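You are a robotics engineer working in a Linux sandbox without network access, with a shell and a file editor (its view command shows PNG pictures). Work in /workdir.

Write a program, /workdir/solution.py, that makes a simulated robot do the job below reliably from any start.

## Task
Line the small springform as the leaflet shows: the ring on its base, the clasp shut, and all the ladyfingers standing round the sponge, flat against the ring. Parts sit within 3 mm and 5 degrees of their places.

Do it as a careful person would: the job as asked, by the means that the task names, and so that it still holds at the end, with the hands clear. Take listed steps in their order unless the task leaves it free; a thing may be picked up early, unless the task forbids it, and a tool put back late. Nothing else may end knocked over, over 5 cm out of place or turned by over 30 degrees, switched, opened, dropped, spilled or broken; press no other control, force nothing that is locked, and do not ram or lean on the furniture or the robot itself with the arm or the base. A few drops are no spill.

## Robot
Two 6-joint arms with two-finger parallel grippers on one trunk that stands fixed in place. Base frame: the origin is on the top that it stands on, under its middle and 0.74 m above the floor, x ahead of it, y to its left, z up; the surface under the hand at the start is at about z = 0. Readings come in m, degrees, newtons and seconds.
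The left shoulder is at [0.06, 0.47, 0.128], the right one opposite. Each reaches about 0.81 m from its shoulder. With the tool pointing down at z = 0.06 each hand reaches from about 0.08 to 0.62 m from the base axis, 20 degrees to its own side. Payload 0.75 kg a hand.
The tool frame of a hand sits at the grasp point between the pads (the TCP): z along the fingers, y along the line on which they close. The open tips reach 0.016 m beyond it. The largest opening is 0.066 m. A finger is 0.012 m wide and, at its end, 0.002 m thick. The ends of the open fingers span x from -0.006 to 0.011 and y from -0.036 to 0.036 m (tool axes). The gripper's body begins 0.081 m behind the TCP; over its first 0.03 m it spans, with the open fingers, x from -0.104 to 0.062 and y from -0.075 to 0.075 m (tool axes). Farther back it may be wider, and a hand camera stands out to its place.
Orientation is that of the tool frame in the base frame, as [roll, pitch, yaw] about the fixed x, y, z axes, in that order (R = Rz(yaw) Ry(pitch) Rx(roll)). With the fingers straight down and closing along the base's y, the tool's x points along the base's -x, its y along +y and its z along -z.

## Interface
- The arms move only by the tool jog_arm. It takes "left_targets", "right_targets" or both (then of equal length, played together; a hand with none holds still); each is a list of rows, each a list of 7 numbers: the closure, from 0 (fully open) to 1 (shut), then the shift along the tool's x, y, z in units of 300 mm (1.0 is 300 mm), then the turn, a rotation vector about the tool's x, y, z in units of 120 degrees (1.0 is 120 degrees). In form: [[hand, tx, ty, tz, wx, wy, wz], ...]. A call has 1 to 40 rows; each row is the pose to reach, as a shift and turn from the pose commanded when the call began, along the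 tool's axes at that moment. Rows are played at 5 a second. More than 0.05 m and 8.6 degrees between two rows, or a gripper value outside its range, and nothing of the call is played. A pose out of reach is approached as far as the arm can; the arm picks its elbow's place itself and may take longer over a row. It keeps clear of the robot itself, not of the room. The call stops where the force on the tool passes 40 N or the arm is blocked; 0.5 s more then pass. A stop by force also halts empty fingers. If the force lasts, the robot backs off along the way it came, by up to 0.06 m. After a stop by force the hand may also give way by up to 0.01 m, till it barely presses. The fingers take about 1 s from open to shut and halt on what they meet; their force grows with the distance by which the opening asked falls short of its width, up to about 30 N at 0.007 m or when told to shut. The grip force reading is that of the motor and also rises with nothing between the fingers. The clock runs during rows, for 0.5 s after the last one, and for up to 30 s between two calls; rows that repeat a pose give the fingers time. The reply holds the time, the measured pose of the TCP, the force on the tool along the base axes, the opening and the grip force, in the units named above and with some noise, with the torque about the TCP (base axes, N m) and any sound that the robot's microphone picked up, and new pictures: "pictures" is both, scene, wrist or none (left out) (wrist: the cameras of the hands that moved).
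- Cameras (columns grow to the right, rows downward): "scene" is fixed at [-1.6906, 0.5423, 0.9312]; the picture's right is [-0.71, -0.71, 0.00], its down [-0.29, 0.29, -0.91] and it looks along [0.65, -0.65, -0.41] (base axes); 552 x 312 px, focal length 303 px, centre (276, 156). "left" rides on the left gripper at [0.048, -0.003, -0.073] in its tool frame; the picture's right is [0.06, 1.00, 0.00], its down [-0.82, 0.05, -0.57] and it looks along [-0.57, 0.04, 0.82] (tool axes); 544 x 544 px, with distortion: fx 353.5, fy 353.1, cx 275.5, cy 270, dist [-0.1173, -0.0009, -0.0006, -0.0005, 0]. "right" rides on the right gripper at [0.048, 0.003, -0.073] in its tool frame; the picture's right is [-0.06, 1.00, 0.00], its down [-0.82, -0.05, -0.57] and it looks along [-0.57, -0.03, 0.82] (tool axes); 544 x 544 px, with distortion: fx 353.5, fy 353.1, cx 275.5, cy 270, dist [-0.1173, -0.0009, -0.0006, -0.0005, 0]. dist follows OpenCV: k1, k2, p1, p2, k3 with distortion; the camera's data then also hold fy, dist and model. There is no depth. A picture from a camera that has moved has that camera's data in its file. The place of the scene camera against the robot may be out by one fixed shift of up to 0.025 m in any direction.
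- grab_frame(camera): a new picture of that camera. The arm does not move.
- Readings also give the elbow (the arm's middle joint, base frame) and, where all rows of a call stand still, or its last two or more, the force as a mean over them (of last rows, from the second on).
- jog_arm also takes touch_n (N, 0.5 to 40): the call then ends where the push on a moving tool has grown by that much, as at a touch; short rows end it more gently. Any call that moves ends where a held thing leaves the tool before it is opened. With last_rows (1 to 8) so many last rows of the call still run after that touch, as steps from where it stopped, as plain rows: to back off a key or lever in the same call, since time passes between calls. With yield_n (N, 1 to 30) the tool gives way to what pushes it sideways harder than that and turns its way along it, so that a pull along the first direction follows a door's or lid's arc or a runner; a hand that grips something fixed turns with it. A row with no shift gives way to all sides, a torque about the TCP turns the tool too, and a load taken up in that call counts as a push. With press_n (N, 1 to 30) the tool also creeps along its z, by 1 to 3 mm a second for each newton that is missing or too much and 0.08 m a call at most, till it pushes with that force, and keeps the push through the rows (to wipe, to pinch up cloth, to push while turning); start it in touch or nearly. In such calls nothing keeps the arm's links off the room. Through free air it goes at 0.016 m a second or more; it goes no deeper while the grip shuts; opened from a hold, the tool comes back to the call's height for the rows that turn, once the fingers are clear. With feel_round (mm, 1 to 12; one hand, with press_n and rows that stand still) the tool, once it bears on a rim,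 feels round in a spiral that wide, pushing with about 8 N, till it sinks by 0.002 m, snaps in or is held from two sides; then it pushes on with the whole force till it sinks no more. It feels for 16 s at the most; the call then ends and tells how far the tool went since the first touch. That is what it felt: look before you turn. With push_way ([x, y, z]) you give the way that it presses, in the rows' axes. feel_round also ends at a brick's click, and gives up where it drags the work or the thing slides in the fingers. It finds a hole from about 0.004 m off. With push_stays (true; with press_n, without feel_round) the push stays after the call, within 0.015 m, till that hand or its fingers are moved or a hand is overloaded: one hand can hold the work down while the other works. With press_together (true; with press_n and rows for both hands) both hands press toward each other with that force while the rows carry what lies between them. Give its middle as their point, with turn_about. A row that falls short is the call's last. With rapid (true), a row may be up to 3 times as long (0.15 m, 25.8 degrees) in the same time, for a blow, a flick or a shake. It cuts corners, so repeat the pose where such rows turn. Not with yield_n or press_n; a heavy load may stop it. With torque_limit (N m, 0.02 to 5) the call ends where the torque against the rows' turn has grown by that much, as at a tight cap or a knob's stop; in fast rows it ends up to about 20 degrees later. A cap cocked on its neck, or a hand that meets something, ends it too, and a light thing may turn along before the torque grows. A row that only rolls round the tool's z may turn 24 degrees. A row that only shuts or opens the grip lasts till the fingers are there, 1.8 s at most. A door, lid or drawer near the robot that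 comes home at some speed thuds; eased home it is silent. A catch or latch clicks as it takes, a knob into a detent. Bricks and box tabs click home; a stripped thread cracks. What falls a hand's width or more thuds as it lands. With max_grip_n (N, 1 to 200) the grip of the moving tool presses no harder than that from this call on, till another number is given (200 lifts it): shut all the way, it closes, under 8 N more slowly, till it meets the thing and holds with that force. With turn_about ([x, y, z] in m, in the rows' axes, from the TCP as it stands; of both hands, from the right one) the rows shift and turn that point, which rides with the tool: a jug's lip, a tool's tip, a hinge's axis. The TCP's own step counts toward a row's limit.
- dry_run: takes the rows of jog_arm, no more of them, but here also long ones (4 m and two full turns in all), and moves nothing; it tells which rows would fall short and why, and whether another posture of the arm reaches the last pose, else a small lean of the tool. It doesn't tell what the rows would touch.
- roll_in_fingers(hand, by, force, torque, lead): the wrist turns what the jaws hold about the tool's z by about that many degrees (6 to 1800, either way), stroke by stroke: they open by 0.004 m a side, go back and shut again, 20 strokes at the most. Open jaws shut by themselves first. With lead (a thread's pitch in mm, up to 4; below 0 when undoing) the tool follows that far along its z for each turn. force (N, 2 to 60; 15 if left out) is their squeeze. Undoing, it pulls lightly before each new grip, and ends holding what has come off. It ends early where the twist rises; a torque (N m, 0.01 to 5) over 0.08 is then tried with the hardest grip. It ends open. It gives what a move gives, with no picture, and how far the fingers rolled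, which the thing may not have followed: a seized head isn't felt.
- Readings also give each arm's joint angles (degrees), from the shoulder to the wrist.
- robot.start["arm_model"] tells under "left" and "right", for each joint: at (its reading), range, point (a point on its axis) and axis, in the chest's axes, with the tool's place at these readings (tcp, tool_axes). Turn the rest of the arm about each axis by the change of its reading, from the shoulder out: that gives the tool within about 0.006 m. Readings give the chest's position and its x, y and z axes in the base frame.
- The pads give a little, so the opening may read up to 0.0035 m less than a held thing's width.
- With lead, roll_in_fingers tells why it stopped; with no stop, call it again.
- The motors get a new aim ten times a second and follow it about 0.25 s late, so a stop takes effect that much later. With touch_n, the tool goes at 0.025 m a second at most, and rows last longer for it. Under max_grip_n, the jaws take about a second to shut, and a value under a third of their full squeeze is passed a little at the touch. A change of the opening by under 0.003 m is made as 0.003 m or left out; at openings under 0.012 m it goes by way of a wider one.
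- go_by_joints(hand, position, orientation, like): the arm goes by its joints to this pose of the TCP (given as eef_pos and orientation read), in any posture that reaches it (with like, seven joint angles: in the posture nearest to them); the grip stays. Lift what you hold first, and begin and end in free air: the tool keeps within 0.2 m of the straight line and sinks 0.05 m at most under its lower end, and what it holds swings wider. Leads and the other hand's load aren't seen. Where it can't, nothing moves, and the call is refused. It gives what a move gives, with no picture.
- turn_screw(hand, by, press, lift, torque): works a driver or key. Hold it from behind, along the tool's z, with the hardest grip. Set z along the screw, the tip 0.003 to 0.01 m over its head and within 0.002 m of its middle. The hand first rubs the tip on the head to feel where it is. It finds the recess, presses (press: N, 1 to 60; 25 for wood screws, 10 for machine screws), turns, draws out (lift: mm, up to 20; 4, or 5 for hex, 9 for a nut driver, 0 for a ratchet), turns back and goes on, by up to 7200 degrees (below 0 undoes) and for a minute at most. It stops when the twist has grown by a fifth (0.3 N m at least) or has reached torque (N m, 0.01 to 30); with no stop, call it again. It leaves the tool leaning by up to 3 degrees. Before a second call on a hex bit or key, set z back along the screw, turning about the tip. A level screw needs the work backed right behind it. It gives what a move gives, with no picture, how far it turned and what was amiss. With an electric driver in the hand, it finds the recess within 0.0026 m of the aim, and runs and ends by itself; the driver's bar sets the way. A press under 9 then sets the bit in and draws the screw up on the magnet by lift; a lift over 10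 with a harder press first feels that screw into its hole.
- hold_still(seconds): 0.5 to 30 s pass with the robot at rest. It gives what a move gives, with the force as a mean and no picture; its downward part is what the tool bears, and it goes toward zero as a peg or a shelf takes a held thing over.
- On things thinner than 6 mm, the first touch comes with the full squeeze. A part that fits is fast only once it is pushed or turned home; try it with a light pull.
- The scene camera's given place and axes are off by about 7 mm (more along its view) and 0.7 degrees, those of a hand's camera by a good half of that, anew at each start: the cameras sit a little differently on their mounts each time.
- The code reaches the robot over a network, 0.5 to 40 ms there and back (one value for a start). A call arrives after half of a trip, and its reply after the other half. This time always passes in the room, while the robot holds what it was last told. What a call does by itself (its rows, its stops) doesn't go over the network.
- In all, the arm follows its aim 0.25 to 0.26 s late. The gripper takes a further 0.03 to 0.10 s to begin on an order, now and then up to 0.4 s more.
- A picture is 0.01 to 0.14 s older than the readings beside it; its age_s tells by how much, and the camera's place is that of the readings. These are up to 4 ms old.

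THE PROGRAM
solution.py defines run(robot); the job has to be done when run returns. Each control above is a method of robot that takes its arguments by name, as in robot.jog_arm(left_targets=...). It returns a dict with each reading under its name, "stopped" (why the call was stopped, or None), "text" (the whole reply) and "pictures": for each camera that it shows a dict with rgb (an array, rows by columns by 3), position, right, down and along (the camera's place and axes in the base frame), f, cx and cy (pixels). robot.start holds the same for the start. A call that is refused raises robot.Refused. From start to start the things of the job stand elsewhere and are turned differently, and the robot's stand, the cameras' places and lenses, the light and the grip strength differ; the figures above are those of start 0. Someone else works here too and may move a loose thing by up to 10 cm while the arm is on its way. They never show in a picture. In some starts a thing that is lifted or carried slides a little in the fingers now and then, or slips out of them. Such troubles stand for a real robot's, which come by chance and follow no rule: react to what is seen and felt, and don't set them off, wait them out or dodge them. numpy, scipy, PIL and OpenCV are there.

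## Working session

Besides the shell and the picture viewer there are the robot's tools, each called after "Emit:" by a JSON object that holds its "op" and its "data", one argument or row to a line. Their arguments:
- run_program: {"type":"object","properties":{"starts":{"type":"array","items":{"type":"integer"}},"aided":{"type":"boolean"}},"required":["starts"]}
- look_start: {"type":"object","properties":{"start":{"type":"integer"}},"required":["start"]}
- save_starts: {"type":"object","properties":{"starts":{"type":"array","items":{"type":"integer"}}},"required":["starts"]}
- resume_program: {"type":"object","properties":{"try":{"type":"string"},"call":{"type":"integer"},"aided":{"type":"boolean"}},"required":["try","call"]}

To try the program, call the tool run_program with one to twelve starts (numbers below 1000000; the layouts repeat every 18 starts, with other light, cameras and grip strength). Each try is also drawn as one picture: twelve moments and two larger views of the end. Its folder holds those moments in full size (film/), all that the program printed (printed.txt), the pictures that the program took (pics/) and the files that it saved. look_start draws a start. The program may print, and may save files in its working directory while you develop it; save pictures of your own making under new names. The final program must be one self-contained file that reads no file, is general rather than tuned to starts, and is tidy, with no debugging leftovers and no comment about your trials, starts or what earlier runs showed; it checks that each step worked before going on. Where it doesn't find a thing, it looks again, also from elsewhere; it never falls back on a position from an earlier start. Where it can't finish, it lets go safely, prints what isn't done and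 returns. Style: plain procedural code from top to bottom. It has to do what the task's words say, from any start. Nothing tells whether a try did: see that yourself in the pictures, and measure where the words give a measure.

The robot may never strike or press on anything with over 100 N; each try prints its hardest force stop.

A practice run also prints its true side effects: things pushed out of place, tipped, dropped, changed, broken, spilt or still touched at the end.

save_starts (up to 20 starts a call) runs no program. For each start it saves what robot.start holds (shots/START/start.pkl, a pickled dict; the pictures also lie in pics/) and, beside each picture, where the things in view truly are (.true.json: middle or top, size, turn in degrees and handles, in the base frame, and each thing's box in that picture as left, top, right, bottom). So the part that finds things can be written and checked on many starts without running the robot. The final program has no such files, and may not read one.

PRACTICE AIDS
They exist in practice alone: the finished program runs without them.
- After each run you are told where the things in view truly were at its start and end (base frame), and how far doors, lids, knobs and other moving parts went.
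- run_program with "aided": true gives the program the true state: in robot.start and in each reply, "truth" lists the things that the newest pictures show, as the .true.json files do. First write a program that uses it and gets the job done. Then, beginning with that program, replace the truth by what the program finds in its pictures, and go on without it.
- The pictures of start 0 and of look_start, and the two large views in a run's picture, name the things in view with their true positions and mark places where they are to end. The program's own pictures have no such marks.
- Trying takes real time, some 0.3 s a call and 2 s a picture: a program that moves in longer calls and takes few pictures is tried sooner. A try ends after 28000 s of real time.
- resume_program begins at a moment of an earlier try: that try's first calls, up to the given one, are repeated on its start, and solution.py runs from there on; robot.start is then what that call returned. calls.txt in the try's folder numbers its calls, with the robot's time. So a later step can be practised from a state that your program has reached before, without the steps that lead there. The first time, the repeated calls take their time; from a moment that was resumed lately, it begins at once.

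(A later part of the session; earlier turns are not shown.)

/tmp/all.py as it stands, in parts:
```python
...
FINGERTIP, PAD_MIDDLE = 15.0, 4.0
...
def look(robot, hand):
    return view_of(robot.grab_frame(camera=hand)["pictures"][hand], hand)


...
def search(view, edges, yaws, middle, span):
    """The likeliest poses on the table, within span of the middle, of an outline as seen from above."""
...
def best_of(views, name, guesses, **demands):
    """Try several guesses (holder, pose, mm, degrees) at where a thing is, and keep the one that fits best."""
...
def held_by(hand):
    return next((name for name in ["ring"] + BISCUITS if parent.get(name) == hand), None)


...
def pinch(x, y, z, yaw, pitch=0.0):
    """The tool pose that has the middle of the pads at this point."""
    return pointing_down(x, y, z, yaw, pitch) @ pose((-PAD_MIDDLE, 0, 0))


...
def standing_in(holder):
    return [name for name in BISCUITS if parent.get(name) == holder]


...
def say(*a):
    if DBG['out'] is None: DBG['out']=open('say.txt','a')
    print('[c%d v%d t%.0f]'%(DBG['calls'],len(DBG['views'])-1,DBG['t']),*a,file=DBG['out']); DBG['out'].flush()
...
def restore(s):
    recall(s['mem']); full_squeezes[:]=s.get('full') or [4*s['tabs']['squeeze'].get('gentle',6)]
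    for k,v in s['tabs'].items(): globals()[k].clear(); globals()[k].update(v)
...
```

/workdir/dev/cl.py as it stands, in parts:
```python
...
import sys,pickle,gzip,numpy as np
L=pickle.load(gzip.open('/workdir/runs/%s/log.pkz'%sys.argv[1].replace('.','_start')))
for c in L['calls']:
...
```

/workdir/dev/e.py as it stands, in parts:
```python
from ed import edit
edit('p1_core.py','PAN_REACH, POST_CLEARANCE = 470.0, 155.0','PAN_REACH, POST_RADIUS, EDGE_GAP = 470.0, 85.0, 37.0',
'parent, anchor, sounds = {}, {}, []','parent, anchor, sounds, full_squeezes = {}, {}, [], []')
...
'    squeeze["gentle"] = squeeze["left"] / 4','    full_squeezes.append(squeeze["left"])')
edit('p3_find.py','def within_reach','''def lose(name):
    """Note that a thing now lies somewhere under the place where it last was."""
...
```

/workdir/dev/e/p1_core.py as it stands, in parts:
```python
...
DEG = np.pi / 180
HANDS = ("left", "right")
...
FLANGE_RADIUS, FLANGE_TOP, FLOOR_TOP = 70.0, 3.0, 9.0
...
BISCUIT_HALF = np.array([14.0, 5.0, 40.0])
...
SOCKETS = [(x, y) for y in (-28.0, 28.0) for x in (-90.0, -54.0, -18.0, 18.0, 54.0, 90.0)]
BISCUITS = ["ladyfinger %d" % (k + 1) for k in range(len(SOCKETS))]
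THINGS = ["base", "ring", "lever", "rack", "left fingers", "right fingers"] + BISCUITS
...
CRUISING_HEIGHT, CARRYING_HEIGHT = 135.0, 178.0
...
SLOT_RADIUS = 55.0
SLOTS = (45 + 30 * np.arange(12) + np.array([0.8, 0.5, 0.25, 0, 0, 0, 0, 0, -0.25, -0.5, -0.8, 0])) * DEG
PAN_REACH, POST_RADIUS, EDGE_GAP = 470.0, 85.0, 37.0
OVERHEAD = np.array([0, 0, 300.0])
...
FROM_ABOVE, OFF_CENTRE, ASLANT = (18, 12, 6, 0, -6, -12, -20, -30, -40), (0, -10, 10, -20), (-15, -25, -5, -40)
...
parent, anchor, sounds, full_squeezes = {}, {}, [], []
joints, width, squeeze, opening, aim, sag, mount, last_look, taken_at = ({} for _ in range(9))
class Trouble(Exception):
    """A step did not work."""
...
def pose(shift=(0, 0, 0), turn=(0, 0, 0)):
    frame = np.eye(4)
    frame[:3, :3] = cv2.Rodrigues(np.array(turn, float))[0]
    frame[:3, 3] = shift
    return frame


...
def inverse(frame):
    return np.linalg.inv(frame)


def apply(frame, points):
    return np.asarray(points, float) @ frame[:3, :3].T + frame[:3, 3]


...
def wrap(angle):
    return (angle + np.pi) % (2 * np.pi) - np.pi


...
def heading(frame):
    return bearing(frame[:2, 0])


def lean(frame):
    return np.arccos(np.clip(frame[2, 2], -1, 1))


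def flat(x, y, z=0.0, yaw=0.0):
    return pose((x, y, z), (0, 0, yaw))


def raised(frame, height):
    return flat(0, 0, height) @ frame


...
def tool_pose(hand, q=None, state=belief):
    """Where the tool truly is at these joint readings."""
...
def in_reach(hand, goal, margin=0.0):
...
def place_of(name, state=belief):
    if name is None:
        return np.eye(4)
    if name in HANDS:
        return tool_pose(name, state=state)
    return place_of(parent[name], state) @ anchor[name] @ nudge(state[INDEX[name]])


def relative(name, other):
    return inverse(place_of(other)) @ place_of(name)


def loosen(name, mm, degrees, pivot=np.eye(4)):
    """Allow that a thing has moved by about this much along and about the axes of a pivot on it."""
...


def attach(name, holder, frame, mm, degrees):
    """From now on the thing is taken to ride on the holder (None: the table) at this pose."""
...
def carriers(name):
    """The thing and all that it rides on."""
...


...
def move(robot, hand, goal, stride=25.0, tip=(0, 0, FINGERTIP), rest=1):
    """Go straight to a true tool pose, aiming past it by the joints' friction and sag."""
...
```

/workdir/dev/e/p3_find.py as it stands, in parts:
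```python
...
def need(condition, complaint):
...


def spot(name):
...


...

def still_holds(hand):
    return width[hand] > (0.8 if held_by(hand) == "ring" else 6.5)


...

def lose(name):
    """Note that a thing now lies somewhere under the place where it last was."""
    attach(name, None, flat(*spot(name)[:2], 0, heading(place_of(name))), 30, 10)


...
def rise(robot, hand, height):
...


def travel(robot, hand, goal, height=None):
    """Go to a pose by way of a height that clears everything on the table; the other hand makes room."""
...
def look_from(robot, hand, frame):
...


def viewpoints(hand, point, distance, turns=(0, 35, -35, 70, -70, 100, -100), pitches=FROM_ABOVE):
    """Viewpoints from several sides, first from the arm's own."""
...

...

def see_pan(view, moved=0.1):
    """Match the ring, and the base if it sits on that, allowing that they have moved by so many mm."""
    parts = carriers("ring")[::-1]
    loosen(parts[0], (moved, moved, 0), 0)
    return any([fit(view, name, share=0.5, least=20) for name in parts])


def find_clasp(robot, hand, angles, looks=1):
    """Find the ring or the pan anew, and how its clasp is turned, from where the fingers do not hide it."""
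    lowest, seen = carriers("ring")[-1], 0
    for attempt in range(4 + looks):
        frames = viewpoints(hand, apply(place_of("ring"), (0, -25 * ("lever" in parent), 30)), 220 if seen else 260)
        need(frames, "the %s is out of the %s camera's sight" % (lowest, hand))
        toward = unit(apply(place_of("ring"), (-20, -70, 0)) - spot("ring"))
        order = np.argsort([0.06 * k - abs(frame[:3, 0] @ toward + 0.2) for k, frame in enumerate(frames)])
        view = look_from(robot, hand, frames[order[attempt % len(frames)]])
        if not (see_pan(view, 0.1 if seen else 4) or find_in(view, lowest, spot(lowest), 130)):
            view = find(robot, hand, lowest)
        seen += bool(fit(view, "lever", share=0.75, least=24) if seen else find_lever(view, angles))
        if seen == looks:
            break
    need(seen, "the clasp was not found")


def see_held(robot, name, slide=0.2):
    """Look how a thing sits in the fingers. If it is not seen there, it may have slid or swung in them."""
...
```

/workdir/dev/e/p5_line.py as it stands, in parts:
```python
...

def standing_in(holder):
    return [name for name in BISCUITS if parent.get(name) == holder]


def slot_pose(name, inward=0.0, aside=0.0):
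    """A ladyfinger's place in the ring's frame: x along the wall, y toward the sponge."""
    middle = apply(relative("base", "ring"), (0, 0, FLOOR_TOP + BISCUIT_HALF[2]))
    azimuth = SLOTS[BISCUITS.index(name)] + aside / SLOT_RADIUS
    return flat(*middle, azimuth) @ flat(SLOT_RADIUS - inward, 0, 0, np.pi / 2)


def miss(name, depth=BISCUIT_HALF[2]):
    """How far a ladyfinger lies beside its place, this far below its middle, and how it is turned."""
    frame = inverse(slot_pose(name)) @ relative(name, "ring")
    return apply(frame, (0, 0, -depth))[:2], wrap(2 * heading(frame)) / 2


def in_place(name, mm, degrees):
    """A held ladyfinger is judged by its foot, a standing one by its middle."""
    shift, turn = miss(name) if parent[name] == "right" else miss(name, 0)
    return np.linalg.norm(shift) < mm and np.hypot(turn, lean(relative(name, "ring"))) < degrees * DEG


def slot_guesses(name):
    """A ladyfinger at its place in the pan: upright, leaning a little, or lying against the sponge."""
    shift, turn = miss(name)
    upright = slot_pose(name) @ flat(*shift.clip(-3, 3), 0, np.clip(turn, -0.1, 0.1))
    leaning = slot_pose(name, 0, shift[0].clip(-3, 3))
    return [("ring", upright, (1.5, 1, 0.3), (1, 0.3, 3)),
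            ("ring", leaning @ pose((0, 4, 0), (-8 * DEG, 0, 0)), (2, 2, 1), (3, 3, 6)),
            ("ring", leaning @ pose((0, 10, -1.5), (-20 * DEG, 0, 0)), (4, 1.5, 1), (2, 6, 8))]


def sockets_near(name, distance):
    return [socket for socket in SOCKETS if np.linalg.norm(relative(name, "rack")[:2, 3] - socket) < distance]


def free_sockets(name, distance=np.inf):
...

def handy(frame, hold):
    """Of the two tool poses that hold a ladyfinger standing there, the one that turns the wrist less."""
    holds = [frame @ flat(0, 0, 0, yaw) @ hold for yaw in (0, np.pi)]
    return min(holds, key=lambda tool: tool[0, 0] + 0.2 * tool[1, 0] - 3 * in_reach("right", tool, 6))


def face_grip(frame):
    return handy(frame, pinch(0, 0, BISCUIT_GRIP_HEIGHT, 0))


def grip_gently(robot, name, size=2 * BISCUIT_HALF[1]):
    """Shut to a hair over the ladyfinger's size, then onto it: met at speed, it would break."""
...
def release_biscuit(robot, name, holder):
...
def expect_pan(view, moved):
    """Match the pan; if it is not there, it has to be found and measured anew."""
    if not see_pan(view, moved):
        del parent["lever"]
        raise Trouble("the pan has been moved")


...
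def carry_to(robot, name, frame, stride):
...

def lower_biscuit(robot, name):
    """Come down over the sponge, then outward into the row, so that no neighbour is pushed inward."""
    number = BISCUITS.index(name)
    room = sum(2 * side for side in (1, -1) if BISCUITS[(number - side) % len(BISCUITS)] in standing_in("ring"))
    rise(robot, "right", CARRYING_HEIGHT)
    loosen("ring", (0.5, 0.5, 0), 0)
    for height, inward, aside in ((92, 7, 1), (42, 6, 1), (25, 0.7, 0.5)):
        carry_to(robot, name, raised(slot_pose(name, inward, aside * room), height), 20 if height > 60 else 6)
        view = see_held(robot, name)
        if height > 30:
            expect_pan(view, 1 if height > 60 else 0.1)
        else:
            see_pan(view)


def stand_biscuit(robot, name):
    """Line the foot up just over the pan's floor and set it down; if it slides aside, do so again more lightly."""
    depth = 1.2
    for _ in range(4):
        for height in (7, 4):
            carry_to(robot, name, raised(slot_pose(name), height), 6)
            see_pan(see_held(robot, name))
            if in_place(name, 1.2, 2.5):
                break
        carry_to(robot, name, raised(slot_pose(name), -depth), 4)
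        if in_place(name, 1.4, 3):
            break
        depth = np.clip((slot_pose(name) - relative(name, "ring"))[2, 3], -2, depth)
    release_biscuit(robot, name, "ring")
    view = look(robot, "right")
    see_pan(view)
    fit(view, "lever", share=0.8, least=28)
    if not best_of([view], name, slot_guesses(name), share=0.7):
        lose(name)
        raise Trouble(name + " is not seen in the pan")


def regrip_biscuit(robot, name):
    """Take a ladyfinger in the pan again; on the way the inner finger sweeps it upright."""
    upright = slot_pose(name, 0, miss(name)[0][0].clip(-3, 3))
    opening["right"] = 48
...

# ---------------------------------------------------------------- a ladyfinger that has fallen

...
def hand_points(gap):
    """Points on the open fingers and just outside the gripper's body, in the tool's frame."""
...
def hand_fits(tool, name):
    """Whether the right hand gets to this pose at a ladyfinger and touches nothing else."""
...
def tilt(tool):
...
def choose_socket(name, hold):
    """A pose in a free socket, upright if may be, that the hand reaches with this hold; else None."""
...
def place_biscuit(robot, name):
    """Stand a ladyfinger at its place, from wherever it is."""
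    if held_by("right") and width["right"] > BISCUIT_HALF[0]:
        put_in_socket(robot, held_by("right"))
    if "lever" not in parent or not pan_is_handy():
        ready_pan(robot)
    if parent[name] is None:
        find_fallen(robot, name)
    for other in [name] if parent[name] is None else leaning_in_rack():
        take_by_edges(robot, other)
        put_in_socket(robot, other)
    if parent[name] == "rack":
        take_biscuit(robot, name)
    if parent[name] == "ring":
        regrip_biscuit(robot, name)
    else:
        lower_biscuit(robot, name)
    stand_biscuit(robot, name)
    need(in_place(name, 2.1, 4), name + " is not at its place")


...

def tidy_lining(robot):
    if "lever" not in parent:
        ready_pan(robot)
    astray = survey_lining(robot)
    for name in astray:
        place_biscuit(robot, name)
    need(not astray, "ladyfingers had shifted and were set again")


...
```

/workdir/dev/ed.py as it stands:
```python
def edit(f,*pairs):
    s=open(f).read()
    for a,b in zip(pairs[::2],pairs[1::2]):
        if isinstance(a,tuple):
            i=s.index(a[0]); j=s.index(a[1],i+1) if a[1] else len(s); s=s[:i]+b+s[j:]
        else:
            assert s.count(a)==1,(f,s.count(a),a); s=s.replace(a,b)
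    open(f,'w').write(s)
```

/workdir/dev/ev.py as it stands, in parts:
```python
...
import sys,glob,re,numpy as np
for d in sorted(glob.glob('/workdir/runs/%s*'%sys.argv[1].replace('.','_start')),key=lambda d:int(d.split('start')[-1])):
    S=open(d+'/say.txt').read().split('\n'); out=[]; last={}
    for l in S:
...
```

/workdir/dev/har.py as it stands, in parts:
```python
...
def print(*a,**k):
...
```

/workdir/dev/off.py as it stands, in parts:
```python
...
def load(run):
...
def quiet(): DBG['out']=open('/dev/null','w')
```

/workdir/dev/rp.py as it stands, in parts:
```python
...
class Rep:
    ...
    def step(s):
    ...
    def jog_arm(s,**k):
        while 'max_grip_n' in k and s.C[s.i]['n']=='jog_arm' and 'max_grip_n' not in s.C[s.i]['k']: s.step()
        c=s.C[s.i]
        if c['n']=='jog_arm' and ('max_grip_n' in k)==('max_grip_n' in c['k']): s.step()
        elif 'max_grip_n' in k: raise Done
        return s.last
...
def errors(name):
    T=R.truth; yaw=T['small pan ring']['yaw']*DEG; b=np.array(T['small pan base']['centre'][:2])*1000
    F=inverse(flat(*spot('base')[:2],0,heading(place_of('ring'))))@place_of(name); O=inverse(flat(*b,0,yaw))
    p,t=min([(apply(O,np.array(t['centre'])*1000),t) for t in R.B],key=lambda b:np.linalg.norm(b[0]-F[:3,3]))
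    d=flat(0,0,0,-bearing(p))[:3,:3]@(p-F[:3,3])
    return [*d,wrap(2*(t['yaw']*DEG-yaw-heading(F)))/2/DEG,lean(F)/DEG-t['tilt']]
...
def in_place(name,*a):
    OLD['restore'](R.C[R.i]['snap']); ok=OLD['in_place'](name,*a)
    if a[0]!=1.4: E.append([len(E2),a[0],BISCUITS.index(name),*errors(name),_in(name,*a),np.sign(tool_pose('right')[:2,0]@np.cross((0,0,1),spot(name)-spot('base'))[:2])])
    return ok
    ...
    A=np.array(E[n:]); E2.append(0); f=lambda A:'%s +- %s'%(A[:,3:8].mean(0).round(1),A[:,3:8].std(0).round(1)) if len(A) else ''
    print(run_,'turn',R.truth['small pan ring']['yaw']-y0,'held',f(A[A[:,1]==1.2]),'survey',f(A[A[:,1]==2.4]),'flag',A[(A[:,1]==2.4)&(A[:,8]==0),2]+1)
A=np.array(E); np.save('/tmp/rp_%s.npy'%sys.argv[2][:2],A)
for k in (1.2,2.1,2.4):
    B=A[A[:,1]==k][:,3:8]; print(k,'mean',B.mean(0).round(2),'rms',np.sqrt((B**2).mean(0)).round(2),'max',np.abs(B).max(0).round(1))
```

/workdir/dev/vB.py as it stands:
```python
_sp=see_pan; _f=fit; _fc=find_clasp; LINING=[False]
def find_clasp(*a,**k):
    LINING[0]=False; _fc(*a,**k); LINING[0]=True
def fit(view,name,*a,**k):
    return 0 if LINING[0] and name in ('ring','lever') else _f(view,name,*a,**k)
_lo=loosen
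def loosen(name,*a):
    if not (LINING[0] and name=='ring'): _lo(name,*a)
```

```bash
cd /workdir/dev; cat > ev2.py <<'E'
"""ev2.py runs: true pose of each biscuit just after release and at the first survey"""
import sys,glob,re,numpy as np
w=lambda a:(a+180)%360-180; ALL=[]
for d in sorted([d for p in sys.argv[1:] for d in glob.glob('/workdir/runs/%s*'%p.replace('.','_start'))],key=lambda d:int(d.split('start')[-1])):
    rel={};sur={};tries={}
    for l in open(d+'/say.txt'):
        m=re.search(r'CHECK ladyfinger (\d+) r (\S+) az (\S+) z (\S+) .* yaw (\S+) TRUE r (\S+) az (\S+) z (\S+) tilt (\S+)(?: yaw (\S+))?',l)
        if not m: continue
        k=int(m[1]); v=(float(m[6]),w(float(m[7])-15-30*k),float(m[10] or 0))
        if float(m[4])>50: tries[k]=tries.get(k,0)+1; continue
        if (12 in rel and k==1) or sur: sur.setdefault(k,v)
        else: rel[k]=v
    if len(sur)<12: continue
    A=np.array([rel[k]+sur[k] for k in range(1,13)]); ALL.append(A)
    print(d.split('/')[-1][:3]+'.'+d.split('start')[-1],'yaw',' '.join('%2.0f>%2.0f'%(a[2],a[5]) for a in A),'| max daz %.1f'%np.abs(A[:,4]).max(),'minr %.1f'%A[:,3].min(),'looks',sum(tries.values()))
A=np.array(ALL); np.set_printoptions(precision=1,suppress=True,linewidth=200)
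for j,n in enumerate(['r','daz','yaw']): print(n,'release',A[:,:,j].mean().round(2),A[:,:,j].std().round(2),'survey',A[:,:,j+3].mean().round(2),A[:,:,j+3].std().round(2),A[:,:,j+3].mean(0))
E
python3 ev2.py 029 032
```

```text
029.20 yaw  0> 0 -2>-1 -0>-1 -1>-2 -1>-4 -3>-3  0> 0  2> 2 -1>-1 -1>-3  1> 1 -2>-2 | max daz 2.2 minr 53.7 looks 17
029.21 yaw -2>-2  0> 0 -0>-0 -1>-0  1> 2 -0> 1  1> 2  1> 0 -1>-1 -1>-1  1> 1 -0>-0 | max daz 2.2 minr 53.0 looks 25
029.22 yaw -1>-1 -1>-0 -1>-1  0> 0 -1>-1 -1>-1  2> 2 -1>-1 -1>-1 -2>-2 -1>-1  0> 0 | max daz 1.8 minr 53.8 looks 21
029.23 yaw -1>-2 -1>-1  0> 0 -2>-3 -2>-2 -1>-1 -1>-0 -0>-2 -0> 1 -1>-4  1> 1 -0>-0 | max daz 4.5 minr 53.2 looks 36
032.24 yaw -1>-1 -1>-1 -1>-1 -1>-1 -0>-0 -0>-0 -1>-1  1> 1 -0>-0  0> 0 -0>-0 -0>-0 | max daz 1.0 minr 53.5 looks 20
029.26 yaw  0> 0 -1>-1 -0>-0 -0>-0 -4>-3 -1>-1 -1>-1  0>-1 -1>-1  0>-1  0> 0 -1>-1 | max daz 1.8 minr 53.3 looks 25
029.27 yaw  1>-0 -2>-2 -0>-2 -2>-1 -1>-1 -0>-1  2> 2  1> 1  1> 1  1> 1 -0>-0 -0>-0 | max daz 2.9 minr 53.7 looks 28
029.28 yaw -0>-0 -0> 0 -1> 0 -2> 0 -2>-2 -1>-2 -1>-1  1> 1 -1>-2  0>-2 -0>-0 -1>-1 | max daz 1.6 minr 53.3 looks 18
029.29 yaw -1>-1 -1>-1  0> 0 -1>-1  1> 1  0>-1 -2>-1 -1>-0  0>-1 -1>-1 -1>-1 -2>-2 | max daz 2.0 minr 53.9 looks 20
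029.30 yaw -1>-1 -1> 0 -1>-1 -1>-5  3> 2  1> 1  0> 0 -2>-2  1>-0 -2>-4 -0>-0  2> 2 | max daz 3.5 minr 53.9 looks 18
029.31 yaw -0>-1 -0>-0 -1>-1 -1>-1  0> 0 -1>-2 -1>-1  0> 1 -0>-0 -1>-1  0> 0 -0>-0 | max daz 1.2 minr 54.0 looks 14
032.34 yaw  0> 0  0> 0 -1>-1 -2>-2  1>-0  1> 1 -1>-1  1> 1 -0>-0  1> 1  0> 0 -1>-1 | max daz 2.0 minr 53.7 looks 15
032.35 yaw -0>-0  1>-2  0> 5 -0>-0  1> 1  0> 1 -0>-0 -0> 0  1> 1  1> 1 -0> 0 -0>-0 | max daz 1.7 minr 54.0 looks 31
032.36 yaw  1> 1 -0>-0 -1>-1 -2>-2 -1>-1  0> 0 -0>-0  0> 1  1> 1  1> 1  0> 0  1> 1 | max daz 1.9 minr 53.4 looks 21
032.37 yaw -1>-0  1>-1 -1>-1 -0>-0 -5>-6 -0>-0  0> 0 -1>-1 -1>-1 -2>-4  1> 1 -1>-1 | max daz 2.2 minr 53.4 looks 37
032.38 yaw -1>-0  0> 0 -1>-2 -2>-2  0>-0  0> 0 -0>-0 -1>-0 -2>-2 -0>-0 -2>-2  0> 0 | max daz 1.4 minr 53.3 looks 27
032.39 yaw -1>-2 -2>-2  1> 0  0> 0  2> 1  1> 1  1> 2  3> 3  1> 2  0> 0 -0>-0 -2>-2 | max daz 1.5 minr 52.5 looks 23
032.40 yaw -1>-1 -1>-1 -1>-1 -1>-1 -1>-1 -1>-1  0> 0  0> 0 -0>-0  0> 0  0> 0 -2>-2 | max daz 2.1 minr 53.7 looks 15
r release 54.76 0.74 survey 54.82 0.76 [54.7 54.6 54.8 55.1 55.1 54.9 55.3 54.6 54.9 55.  54.5 54.3]
daz release 0.27 1.1 survey 0.1 1.13 [ 1.2  0.7  0.5  0.5  0.4  0.1 -0.2 -0.3 -0.2 -0.7 -1.   0.2]
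yaw release -0.36 1.05 survey -0.46 1.31 [-0.7 -0.6 -0.3 -1.2 -0.7 -0.5  0.1  0.3 -0.2 -1.1  0.  -0.6]
```

```bash
cd /workdir/dev; cat > tw.py <<'E'
"""tw.py run:k ...: true poses of biscuits k-1 and k while k is being placed"""
import sys,pickle,gzip,numpy as np
w=lambda a:(a+180)%360-180
for a in sys.argv[1:]:
    run,k=a.split(':'); k=int(k); L=pickle.load(gzip.open('/workdir/runs/%s/log.pkz'%run.replace('.','_start'))); T={}; print('==',a); old=None; on=0
    for c in L['calls']:
        r=c.get('r') or {}
        if not r.get('truth'): continue
        T.update({t['name']:t for t in r['truth']})
        on=4 if c['snap']['mem'][2].get('ladyfinger %d'%k)=='right' else on-1
        if on<=0: continue
        b=np.array(T['small pan base']['centre'])*1e3; y=T['small pan ring']['yaw']; out=[]
        for j in (k-1,k):
            for t in r['truth']:
                if t['name']!='ladyfinger': continue
                p=np.array(t['centre'])*1e3-b; az=np.degrees(np.arctan2(p[1],p[0])); d=w(az-y-15-30*j)
                if abs(d)<12 and np.hypot(*p[:2])<70: out.append('r%.1f d%.1f z%.0f y%.0f t%d'%(np.hypot(*p[:2]),d,p[2]+15,w(2*(t['yaw']-az-90))/2,t['tilt']))
        if len(out)==2 and out!=old: print('  c%d'%c['no'],'grip' if 'max_grip_n' in c['k'] else '    ',' | '.join(out))
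        old=out
E
python3 tw.py 032.35:4 032.37:5 032.37:11 029.30:5 029.23:11 029.20:6 029.30:11 | cut -c1-90
```

```text
== 032.35:4
  c205      r54.8 d-0.4 z49 y0 t0 | r48.1 d3.0 z135 y-1 t1
  c207      r54.8 d-0.4 z49 y0 t0 | r50.0 d2.5 z91 y-1 t0
  c209      r54.8 d-0.4 z49 y0 t0 | r54.9 d1.5 z74 y1 t0
  c211      r54.8 d-0.4 z49 y0 t0 | r55.4 d-1.7 z56 y3 t1
  c213      r54.8 d-0.4 z49 y0 t0 | r55.6 d-0.7 z52 y2 t1
  c215      r54.8 d-0.4 z49 y0 t0 | r55.6 d-0.7 z49 y2 t1
  c216      r55.2 d-1.4 z49 y3 t0 | r53.8 d0.6 z56 y-1 t0
  c218      r55.2 d-1.4 z49 y3 t0 | r54.7 d0.5 z53 y-0 t0
  c220      r55.2 d-1.4 z49 y3 t0 | r54.7 d0.5 z49 y-0 t1
  c222      r55.2 d-1.4 z49 y3 t0 | r54.7 d0.5 z49 y-0 t0
== 032.37:5
  c235      r54.3 d1.2 z49 y-0 t0 | r43.1 d5.8 z136 y-3 t1
  c237      r54.3 d1.2 z49 y-0 t0 | r51.6 d5.6 z89 y-4 t0
  c239      r54.3 d1.2 z49 y-0 t0 | r56.0 d2.8 z74 y-2 t1
  c241      r54.3 d0.2 z49 y-0 t0 | r56.0 d1.8 z57 y-2 t1
  c243      r54.3 d0.2 z49 y-0 t0 | r55.7 d0.8 z52 y-1 t2
  c245      r54.6 d-0.8 z49 y1 t0 | r57.2 d2.4 z49 y-2 t1
  c246      r54.6 d-0.8 z49 y1 t0 | r54.4 d0.1 z55 y-1 t1
  c248      r54.6 d-0.8 z49 y1 t0 | r55.7 d0.8 z52 y-2 t1
  c250      r54.6 d-0.8 z49 y1 t0 | r57.2 d2.4 z49 y-3 t1
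  c251      r54.6 d-0.8 z49 y1 t0 | r55.4 d-0.2 z52 y-1 t2
  c253      r54.6 d-0.8 z49 y1 t0 | r56.9 d1.4 z52 y-2 t1
  c255      r54.3 d0.2 z49 y-0 t0 | r55.7 d0.8 z49 y-2 t1
  c256      r54.3 d0.2 z49 y-0 t0 | r56.0 d1.8 z53 y-3 t1
  c258      r54.3 d0.2 z49 y-0 t0 | r56.6 d3.7 z50 y-5 t1
  c259 grip r54.3 d0.2 z49 y-0 t0 | r55.4 d3.1 z49 y-4 t0
  c260      r54.3 d0.2 z49 y-0 t0 | r55.7 d4.0 z49 y-5 t0
  c438      r53.4 d0.0 z49 y-0 t0 | r54.7 d1.1 z55 y-5 t0
  c440      r53.4 d0.0 z49 y-0 t0 | r55.4 d-0.2 z53 y-2 t1
  c442      r53.4 d0.0 z49 y-0 t0 | r57.0 d-1.7 z49 y1 t2
  c443      r53.9 d-2.1 z49 y4 t0 | r55.1 d-1.2 z54 y0 t2
  c445      r53.9 d-2.1 z49 y4 t0 | r55.4 d-0.2 z49 y0 t2
  c446 grip r53.9 d-2.1 z49 y4 t0 | r53.9 d-1.9 z49 y2 t1
  c447      r53.9 d-2.1 z49 y4 t0 | r54.8 d-2.2 z49 y2 t0
== 032.37:11
  c390      r55.1 d1.5 z49 y-2 t0 | r52.2 d-0.3 z139 y2 t1
  c391      r55.1 d1.5 z49 y-2 t0 | r45.9 d-0.5 z91 y1 t1
  c393      r55.1 d1.5 z49 y-2 t0 | r51.2 d0.0 z74 y-0 t1
  c395      r55.3 d0.5 z49 y-3 t0 | r54.1 d-0.9 z56 y1 t1
  c397      r55.3 d0.5 z49 y-4 t0 | r53.9 d-1.9 z49 y1 t1
  c398 grip r55.3 d0.5 z49 y-4 t0 | r54.8 d-2.2 z49 y1 t0
== 029.30:5
  c204      r54.7 d0.9 z49 y-1 t1 | r46.8 d5.1 z138 y-3 t0
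  c206      r54.7 d0.9 z49 y-1 t1 | r48.8 d4.5 z89 y-3 t0
  c208      r55.0 d-1.1 z49 y-1 t0 | r54.6 d-3.6 z75 y-19 t2
  c209      r56.0 d-0.8 z49 y-4 t0 | r56.7 d-2.9 z73 y2 t2
  c210      r55.0 d-1.1 z49 y-4 t1 | r56.7 d-2.9 z73 y2 t2
  c211      r56.0 d-0.8 z49 y-4 t0 | r54.7 d-2.5 z56 y2 t1
  c213      r56.0 d-0.8 z49 y-4 t0 | r54.7 d-2.5 z49 y2 t1
  c214 grip r56.0 d-0.8 z49 y-4 t0 | r55.6 d-3.7 z49 y3 t0
== 029.23:11
  c379      r55.4 d-0.1 z49 y-1 t0 | r52.3 d-3.4 z140 y5 t1
  c380      r55.4 d-0.1 z49 y-1 t0 | r49.8 d0.4 z92 y1 t1
  c382      r55.0 d-0.1 z49 y0 t0 | r52.0 d0.1 z75 y-22 t3
  c383      r55.4 d-1.1 z49 y0 t1 | r51.8 d-1.0 z74 y1 t3
  c385      r57.4 d-3.5 z49 y-4 t0 | r56.3 d-4.9 z56 y4 t4
  c387      r57.4 d-3.5 z49 y-4 t0 | r54.5 d-3.6 z54 y2 t3
  c389      r57.8 d-4.5 z49 y-5 t0 | r54.3 d-4.7 z49 y3 t3
  c390      r57.8 d-4.5 z49 y-5 t0 | r54.6 d-2.6 z54 y1 t3
  c392      r57.8 d-4.5 z49 y-5 t0 | r54.5 d-3.6 z50 y2 t3
  c393 grip r57.8 d-4.5 z49 y-5 t0 | r52.2 d-5.5 z49 y4 t4
  c394      r57.8 d-4.5 z49 y-5 t0 | r55.2 d-5.8 z49 y4 t0
  c404      r57.8 d-4.5 z49 y-5 t0 | r54.6 d-2.6 z57 y1 t2
  c406      r57.8 d-4.5 z49 y-5 t0 | r54.6 d-2.6 z49 y1 t1
  c407 grip r57.8 d-4.5 z49 y-5 t0 | r54.6 d-2.6 z49 y1 t0
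== 029.20:6
  c205      r53.7 d1.2 z49 y-1 t0 | r46.1 d7.1 z141 y-5 t1
  c207      r53.7 d1.2 z49 y-1 t0 | r49.4 d1.1 z91 y-0 t0
  c209      r53.7 d1.2 z49 y-1 t0 | r53.8 d1.8 z76 y-1 t1
  c211      r54.6 d0.7 z49 y-1 t0 | r55.0 d0.1 z57 y-1 t1
  c213      r54.6 d0.7 z49 y-4 t0 | r54.8 d-1.3 z49 y0 t1
  c214      r54.6 d0.7 z49 y-4 t0 | r54.6 d2.4 z55 y-3 t1
  c216      r54.6 d0.7 z49 y-4 t0 | r56.9 d2.8 z55 y-4 t1
  c218      r54.6 d0.7 z49 y-4 t0 | r56.0 d2.2 z49 y-3 t0
  c219 grip r54.6 d0.7 z49 y-4 t0 | r56.0 d2.2 z49 y-3 t1
  c220      r54.6 d0.7 z49 y-4 t0 | r56.0 d2.2 z49 y-3 t0
== 029.30:11
  c338      r54.4 d0.9 z49 y-2 t0 | r49.0 d-0.2 z142 y1 t1
  c340      r54.4 d0.9 z49 y-2 t0 | r48.1 d0.0 z91 y1 t1
  c342      r55.4 d0.2 z49 y-1 t0 | r52.4 d0.2 z75 y-23 t1
  c343      r55.4 d0.2 z49 y-1 t0 | r52.2 d-0.8 z75 y-0 t1
  c345      r55.4 d0.2 z49 y-4 t0 | r54.1 d-1.3 z56 y-1 t1
  c347      r55.4 d0.2 z49 y-4 t0 | r54.1 d-1.3 z49 y-1 t1
  c348 grip r55.4 d0.2 z49 y-4 t0 | r55.1 d-1.5 z49 y-1 t0
```

```bash
cd /workdir/dev; cat vB.py > vD.py; cat >> vD.py <<'E'
def see_pan(view,moved=0.1):
    ok=_sp(view,moved)
    if ok and LINING[0] and held_by('right'):
        for n in standing_in('ring')[::-1]: fit(view,n,share=0.85,least=20)
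    return ok
E
cat > rr.py <<'E'
import numpy as np,sys
for v in sys.argv[1:]:
    A=np.load('/tmp/rp_%s.npy'%v); B=A[A[:,1]==1.2]; D=[]; S=[]
    for r in np.unique(B[:,0]):
        C=B[B[:,0]==r]
        if len(C)<9: continue
        t=np.array([C[C[:,2]==j,4][-1] for j in range(12)]); D+=list(np.diff(t)); S.append((C[C[:,9]>0,4].mean()-C[C[:,9]<0,4].mean())/2)
    print(v,'neighbour diff rms %.2f'%np.sqrt(np.mean(np.square(D))),'side bias',np.round(S,2))
E
export OMP_NUM_THREADS=1 OPENBLAS_NUM_THREADS=1; python3 rp.py e vD.py 032 | tail -3; python3 rr.py vB vC vD
```

```text
1.2 mean [-0.03  0.2  -0.04 -0.02  0.02] rms [0.46 0.67 1.01 0.78 0.65] max [1.4 1.8 3.1 2.6 2.5]
2.1 mean [-0.12  0.24 -0.1  -0.36  0.23] rms [0.52 0.58 0.12 1.   0.45] max [1.4 1.2 0.3 2.7 1.5]
2.4 mean [-0.13  0.09 -0.37 -0.03  0.27] rms [0.51 0.49 0.43 0.7  0.32] max [1.3 1.2 0.8 1.6 0.9]
vB neighbour diff rms 0.82 side bias [ 0.24  0.06  0.67  0.54  0.58 -0.13  0.04]
vC neighbour diff rms 0.71 side bias [-0.1  -0.32  0.34  0.35  0.18 -0.44 -0.27]
vD neighbour diff rms 0.70 side bias [ 0.13 -0.12  0.16  0.46  0.43 -0.27 -0.03]
```

```bash
cd /workdir/dev; python3 - <<'E'
from ed import edit
edit('p1_core.py',"SLOTS = (45 + 30 * np.arange(12) + np.array([0.8, 0.5, 0.25, 0, 0, 0, 0, 0, -0.25, -0.5, -0.8, 0])) * DEG\n",
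"SLOTS = dict(zip(BISCUITS, (45 + 30 * np.arange(12)) * DEG))\nROOM_FOR_LAST = dict(zip(BISCUITS, (0.7, 0.45, 0.2, 0, 0, 0, 0, 0, -0.25, -0.5, -0.75, 0)))\n")
edit('p3_find.py',('def see_pan(','def find_clasp('),'''def see_pan(view, moved=0.1):
    """Match the ring, the base under it and the ladyfingers in it, allowing that they have moved by
    so many mm, and name what was seen. Ladyfingers hide too much of the ring for it to be matched."""
    parts, lining = carriers("ring")[::-1], standing_in("ring")
    loosen(parts[0], (moved, moved, 0), 0)
    seen = [name for name in (parts[:1] if lining else parts) if fit(view, name, share=0.5, least=20)]
    return seen + [name for name in lining if seen and fit(view, name, share=0.82, least=20)]


''','def still_holds(','''def standing_in(holder):
    return [name for name in BISCUITS if parent.get(name) == holder]


def still_holds(''')
edit('p5_line.py',('def standing_in(','def slot_guesses('),'''def slot_pose(name, inward=0.0, aside=0.0):
    """A ladyfinger's place in the ring's frame: x along the wall, y toward the sponge."""
    middle = apply(relative("base", "ring"), (0, 0, FLOOR_TOP + BISCUIT_HALF[2]))
    return flat(*middle, SLOTS[name] + aside / SLOT_RADIUS) @ flat(SLOT_RADIUS - inward, 0, 0, np.pi / 2)


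def miss(name, aside=0.0):
    """How far a ladyfinger lies beside its place, and how it is turned. A held one is judged by its foot."""
    frame = inverse(slot_pose(name, 0, aside)) @ relative(name, "ring")
    return apply(frame, (0, 0, -BISCUIT_HALF[2] * (parent[name] in HANDS)))[:2], wrap(2 * heading(frame)) / 2


def in_place(name, mm, degrees, aside=0.0):
    """Whether a ladyfinger is this near its place, and square both to it and to the wall behind it."""
    shift, turn = miss(name, aside)
    askew = max(abs(turn), abs(turn - shift[0] / SLOT_RADIUS))
    return np.linalg.norm(shift) < mm and np.hypot(askew, lean(relative(name, "ring"))) < degrees * DEG


def neighbours(name):
    """The ladyfingers that stand next to this one's place, each with the way along the wall that leads from it."""
    pairs = [(BISCUITS[(BISCUITS.index(name) - away) % len(BISCUITS)], away) for away in (1, -1)]
    return [(other, away) for other, away in pairs if parent[other] == "ring"]


def give_way(name):
    """How far along the wall to aim, so as to leave room for the last ladyfinger and not to push a neighbour."""
    aside = ROOM_FOR_LAST[name]
    return aside + sum(0.6 * away * np.clip(away * (miss(other)[0][0] - aside) - 0.3, 0, 1.5)
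                       for other, away in neighbours(name))


''',('def handy(','def face_grip('),'''def handy(frame, hold):
    """Of the two tool poses that hold a ladyfinger standing there, the one that the hand is
    already over, or else the one that turns the wrist less."""
    tools = [frame @ flat(0, 0, 0, yaw) @ hold for yaw in (0, np.pi)]
    steps = [inverse(tool) @ tool_pose("right") for tool in tools]
    below = [tool for tool, step in zip(tools, steps) if np.linalg.norm(step[:2, 3]) < 25 and step[0, 0] > 0.9]
    return min(below or tools, key=lambda tool: tool[0, 0] + 0.2 * tool[1, 0] - 3 * in_reach("right", tool, 6))


''',('def lower_biscuit(','# ---------------------------------------------------------------- a ladyfinger that has fallen'),'''def lower_biscuit(robot, name):
    """Come down over the sponge, then outward into the row, so that no neighbour is pushed inward."""
    free_side = sum(away for _, away in neighbours(name))
    rise(robot, "right", CARRYING_HEIGHT)
    for height, inward, room in ((92, 7, 2), (42, 6, 2), (25, 0.7, 1)):
        aside = give_way(name) + room * free_side
        carry_to(robot, name, raised(slot_pose(name, inward, aside), height), 20 if height > 60 else 6)
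        view = see_held(robot, name)
        if height > 30:
            expect_pan(view, 1 if height > 60 else 0.1)
        else:
            see_pan(view)


def see_in_row(robot, name):
    """Look at the held ladyfinger and at its neighbours, which it may have nudged."""
    for other, _ in neighbours(name):
        loosen(other, (0.5, 0.3, 0), (0, 0, 1))
    see_pan(see_held(robot, name))


def stand_biscuit(robot, name):
    """Line the foot up just over the pan's floor and set it down; if it slides aside, do so again more lightly."""
    depth = 1.2
    for _ in range(4):
        aside = give_way(name)
        for height in (7, 4):
            carry_to(robot, name, raised(slot_pose(name, 0, aside), height), 6)
            see_in_row(robot, name)
            if in_place(name, 1.2, 2.7, aside):
                break
        carry_to(robot, name, raised(slot_pose(name, 0, aside), -depth), 4)
        if in_place(name, 1.4, 3.2, aside):
            break
        depth = np.clip((slot_pose(name) - relative(name, "ring"))[2, 3], -2, depth)


def leave_in_pan(robot, name):
    release_biscuit(robot, name, "ring")
    view = look(robot, "right")
    if name not in see_pan(view) or lean(relative(name, "ring")) > 6 * DEG:
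        guesses = slot_guesses(name)
    else:
        guesses = slot_guesses(name)[:1]
    if not best_of([view], name, guesses, share=0.7):
        lose(name)
        raise Trouble(name + " is not seen in the pan")


def regrip_biscuit(robot, name):
    """Take a ladyfinger in the pan again. The inner finger sweeps it upright, and the grip turns it square."""
    upright = slot_pose(name, 0, miss(name)[0][0].clip(-3, 3))
    opening["right"] = 48
    travel(robot, "right", raised(face_grip(place_of("ring") @ upright @ flat(0, 15)), 45))
    expect_pan(look(robot, "right"), 0.5)
    for gap in (48, 40, 32, 24, 17):
        opening["right"] = gap
        move(robot, "right", face_grip(place_of("ring") @ upright @ flat(0, gap / 2 - 8.5)), 6)
    attach(name, "ring", upright, 1, 1)
    grip_gently(robot, name)
    see_in_row(robot, name)


''',('''    if parent[name] == "ring":
        regrip_biscuit''','def tidy_lining('),'''    standing = parent[name] == "ring"
    if standing:
        regrip_biscuit(robot, name)
    else:
        lower_biscuit(robot, name)
    if not (standing and in_place(name, 2.1, 3.2)):
        stand_biscuit(robot, name)
    leave_in_pan(robot, name)
    need(in_place(name, 2.4, 4.2), name + " is not at its place")


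def survey_lining(robot):
    """Look into the pan from three sides, and name the ladyfingers in it that are not at their places."""
    lining, views, seen = standing_in("ring"), [], []
    for name in lining:
        loosen(name, (0.8, 0.6, 0), (1, 0.2, 2), pose((0, 0, -BISCUIT_HALF[2])))
    for frame in viewpoints("right", spot("base") + (0, 0, 50), 230, (80, -20, -120), OFF_CENTRE):
        views.append(look_from(robot, "right", frame))
        seen += expect_pan(views[-1], 1)
    for name in lining:
        if seen.count(name) < 2 and not best_of(views, name, slot_guesses(name), share=0.6):
            lose(name)
    return [name for name in lining if parent[name] != "ring" or not in_place(name, 2.7, 4.2)]


''')
E
python3 - <<'E'
s=open('/workdir/dev/p5_line.py').read()
a=s.index("    if name not in see_pan(view) or lean"); b=s.index("        lose(name)",a)
s=s[:a]+"    see_pan(view)\n    if not best_of([view], name, slot_guesses(name), share=0.7):\n"+s[b:]
open('/workdir/dev/p5_line.py','w').write(s)
E
sed -i "s/ok=OLD\['in_place'\](name,\*a)/a0={1.2:(1.2,2.5),1.4:(1.4,3),2.4:(2.1,4),2.7:(2.4,4.5),2.1:(0,0)}[a[0]] if sys.argv[1]=='e' else a; ok=OLD['in_place'](name,*a0)/; s/for k in (1.2,2.1,2.4)/for k in (1.2,2.4,2.7)/; s/A\[:,1\]==2.4/A[:,1]==2.7/g" rp.py
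export OMP_NUM_THREADS=1 OPENBLAS_NUM_THREADS=1; python3 rp.py e - 032 | cut -c1-170; python3 mk.py -
```

```text
Traceback (most recent call last):
  File "/workdir/dev/rp.py", line 55, in <module>
    back_off(R); survey_lining(R)
                 ~~~~~~~~~~~~~^^^
  File "/tmp/all.py", line 1464, in survey_lining
    seen += expect_pan(views[-1], 1)
TypeError: 'NoneType' object is not iterable
```

```bash
cd /workdir/dev; python3 - <<'E'
from ed import edit
edit('p5_line.py','''    if not see_pan(view, moved):
        del parent["lever"]
        raise Trouble("the pan has been moved")
''','''    seen = see_pan(view, moved)
    if not seen:
        del parent["lever"]
        raise Trouble("the pan has been moved")
    return seen
''')
E
export OMP_NUM_THREADS=1 OPENBLAS_NUM_THREADS=1; python3 rp.py e - 032 2>&1 | cut -c1-170 > /tmp/a.txt &
cat > e8.py <<'E'
"""why no plan: synthetic flat biscuits"""
exec(open('/workdir/dev/off.py').read())
quiet(); import collections
L=load('032.38'); c=[c for c in L['calls'] if c['snap']['mem'][2].get('ladyfinger 5')=='right'][3]; restore(c['snap']); name='ladyfinger 5'
print(spot('rack'),spot('base'))
holds=[(along,slant,side,pose((0,-1,along),(-slant*DEG,0,0))@pinch(0,0,FINGERTIP,side*np.pi/2)) for along in (22,10) for slant in (30,38,46,54,62) for side in (1,-1)]
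for along,slant,side,h in holds:
    g=choose_socket(name,h); ok=[]
    for yaw in range(0,360,45):
        F=flat(230,-220,5,yaw*DEG)@pose(turn=(np.pi/2,0,0)); T=F@h
        ok.append('%s'%('Y' if hand_fits(T,name) else 'r' if not all(in_reach('right',raised(T,z),6) for z in (0,90)) else 'g' if apply(T,hand_points(37))[:,2].min()<-1 else '.'))
    print(along,slant,side,'tilt %.0f'%(tilt(T)/DEG),'low %.1f'%apply(T,hand_points(37))[:,2].min(),''.join(ok),'socket',None if g is None else (g[:2,3].round(),round(lean(g)/DEG)))
E
python3 e8.py; wait; cat /tmp/a.txt
```

```text
[ 351.15 -220.05   -0.05] [186.45 -68.62   0.08]
22 30 1 tilt 60 low -4.7 gggrgggr socket (array([-90., -28.]), 0)
22 30 -1 tilt 60 low -49.7 gggrgggg socket (array([-90., -28.]), 0)
22 38 1 tilt 52 low 0.1 Y..r..Yr socket (array([-90., -28.]), 0)
22 38 -1 tilt 52 low -30.4 gggggggg socket (array([-90., -28.]), 0)
22 46 1 tilt 44 low 0.5 Y..r..YY socket (array([ 18., -28.]), 0)
22 46 -1 tilt 44 low -10.5 gggggggg socket (array([-90., -28.]), 0)
22 54 1 tilt 36 low 1.1 Y..r..Y. socket (array([-83., -28.]), 14)
22 54 -1 tilt 36 low 1.1 Y.....Y. socket (array([-83., -28.]), 14)
22 62 1 tilt 28 low 1.7 Y..r..Y. socket (array([ 11., -28.]), 14)
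22 62 -1 tilt 28 low 1.7 Y.....Y. socket (array([-97., -28.]), 14)
10 30 1 tilt 60 low -4.7 gggrgggr socket (array([-90., -28.]), 0)
10 30 -1 tilt 60 low -49.7 gggrgggg socket (array([-90., -28.]), 0)
10 38 1 tilt 52 low 0.1 Y..r..Yr socket (array([-90., -28.]), 0)
10 38 -1 tilt 52 low -30.4 gggggggg socket (array([-90., -28.]), 0)
10 46 1 tilt 44 low 0.5 Y..r..YY socket (array([ 54., -28.]), 0)
10 46 -1 tilt 44 low -10.5 gggggggg socket (array([-18., -28.]), 0)
10 54 1 tilt 36 low 1.1 Y..r..Y. socket (array([ 11., -28.]), 14)
10 54 -1 tilt 36 low 1.1 Y.....Y. socket (array([-83., -28.]), 14)
10 62 1 tilt 28 low 1.7 YY.r..Y. socket None
10 62 -1 tilt 28 low 1.7 Y.....Y. socket None
032.24 turn 0.0 held [-0.2  0.4  0.3 -0.2  0.2] +- [0.7 0.4 0.7 0.4 0.6] survey [-0.1  0.7 -0.5  0.5  0.2] +- [0.6 0.5 0.1 0.6 0.1] flag []
032.34 turn 0.0 held [ 0.   0.4 -0.4  0.3  0.1] +- [0.5 0.4 0.7 0.4 0.5] survey [ 0.1  0.7 -0.3  0.6  0.3] +- [0.5 0.4 0.1 0.4 0.2] flag []
032.35 turn -1.0 held [ 0.1  0.5 -0.5  0.5 -0. ] +- [0.3 0.6 0.9 0.7 0.6] survey [-0.1  0.7 -0.4  1.   0.3] +- [0.5 0.4 0.1 0.4 0.2] flag [3.]
   desync 151 393
032.36 turn 0.0 held [-0.5 -0.2  0.1 -0.4 -0.1] +- [0.2 0.  0.2 0.2 0.5] survey  flag []
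   desync 200 480
032.37 turn 0.0 held [-0.3  0.5  1.2  0.6 -0.9] +- [0.4 0.4 0.4 0.3 1.1] survey  flag []
032.38 turn 0.0 held [-0.1  0.5  0.8 -0.5  0.1] +- [0.3 0.7 0.5 0.4 0.6] survey [-0.2  0.4 -0.4  0.3  0.3] +- [0.4 0.3 0.2 0.6 0.2] flag []
032.39 turn 0.0 held [-0.   0.4 -0.8  1.1 -0.1] +- [0.3 0.6 1.1 0.9 0.4] survey [-0.   0.5 -0.5  0.8  0.3] +- [0.4 0.4 0.2 0.7 0.2] flag []
032.40 turn 0.0 held [-0.1  0.2 -0.1  0.3 -0. ] +- [0.4 0.5 1.1 0.8 0.6] survey [-0.1  0.2 -0.3  0.1  0.2] +- [0.5 0.5 0.2 0.3 0.1] flag []
1.2 mean [-0.05  0.43 -0.09  0.32 -0.04] rms [0.44 0.71 1.07 0.88 0.66] max [1.3 2.2 2.8 2.7 2.8]
2.4 mean [-0.12  0.56 -0.11 -0.05  0.26] rms [0.55 0.78 0.15 1.06 0.51] max [1.6 2.  0.7 2.6 1.8]
2.7 mean [-0.08  0.55 -0.4   0.55  0.26] rms [0.49 0.71 0.44 0.81 0.31] max [1.2 1.5 0.8 1.8 0.8]
```

```bash
cd /workdir/dev; cat > vE.py <<'E'
def see_pan(view, moved=0.1):
    parts, lining = carriers("ring")[::-1], standing_in("ring")
    loosen(parts[0], (moved, moved, 0), 0)
    seen = [name for name in (parts[:1] if lining or held_by('right') else parts) if fit(view, name, share=0.5, least=20)]
    return seen + [name for name in lining if seen and fit(view, name, share=0.82, least=20)]
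E
sed 's/for name in lining if/for name in lining[::-1] if/' vE.py > vF.py
export OMP_NUM_THREADS=1 OPENBLAS_NUM_THREADS=1; (python3 rp.py e vE.py 032 2>&1 | tail -3 > /tmp/a.txt) & python3 rp.py e vF.py 032 2>&1 | tail -3; wait; cat /tmp/a.txt
```

```text
1.2 mean [-0.01  0.23 -0.12  0.18  0.01] rms [0.42 0.64 1.03 0.83 0.66] max [1.3 2.1 2.8 2.5 2.8]
2.4 mean [-0.1   0.33 -0.1  -0.22  0.28] rms [0.55 0.65 0.13 1.06 0.56] max [1.6 1.8 0.6 2.7 2.4]
2.7 mean [-0.09  0.36 -0.43  0.36  0.29] rms [0.49 0.58 0.47 0.69 0.35] max [1.2 1.3 0.9 1.7 1.2]
1.2 mean [-0.02  0.23 -0.12  0.18  0.01] rms [0.42 0.63 1.03 0.82 0.66] max [1.3 2.1 2.8 2.6 2.8]
2.4 mean [-0.12  0.34 -0.11 -0.21  0.32] rms [0.61 0.67 0.17 1.07 0.72] max [2.5 1.8 0.8 2.7 4.1]
2.7 mean [-0.08  0.37 -0.42  0.36  0.27] rms [0.5  0.59 0.47 0.7  0.34] max [1.2 1.3 0.8 1.6 1.4]
```

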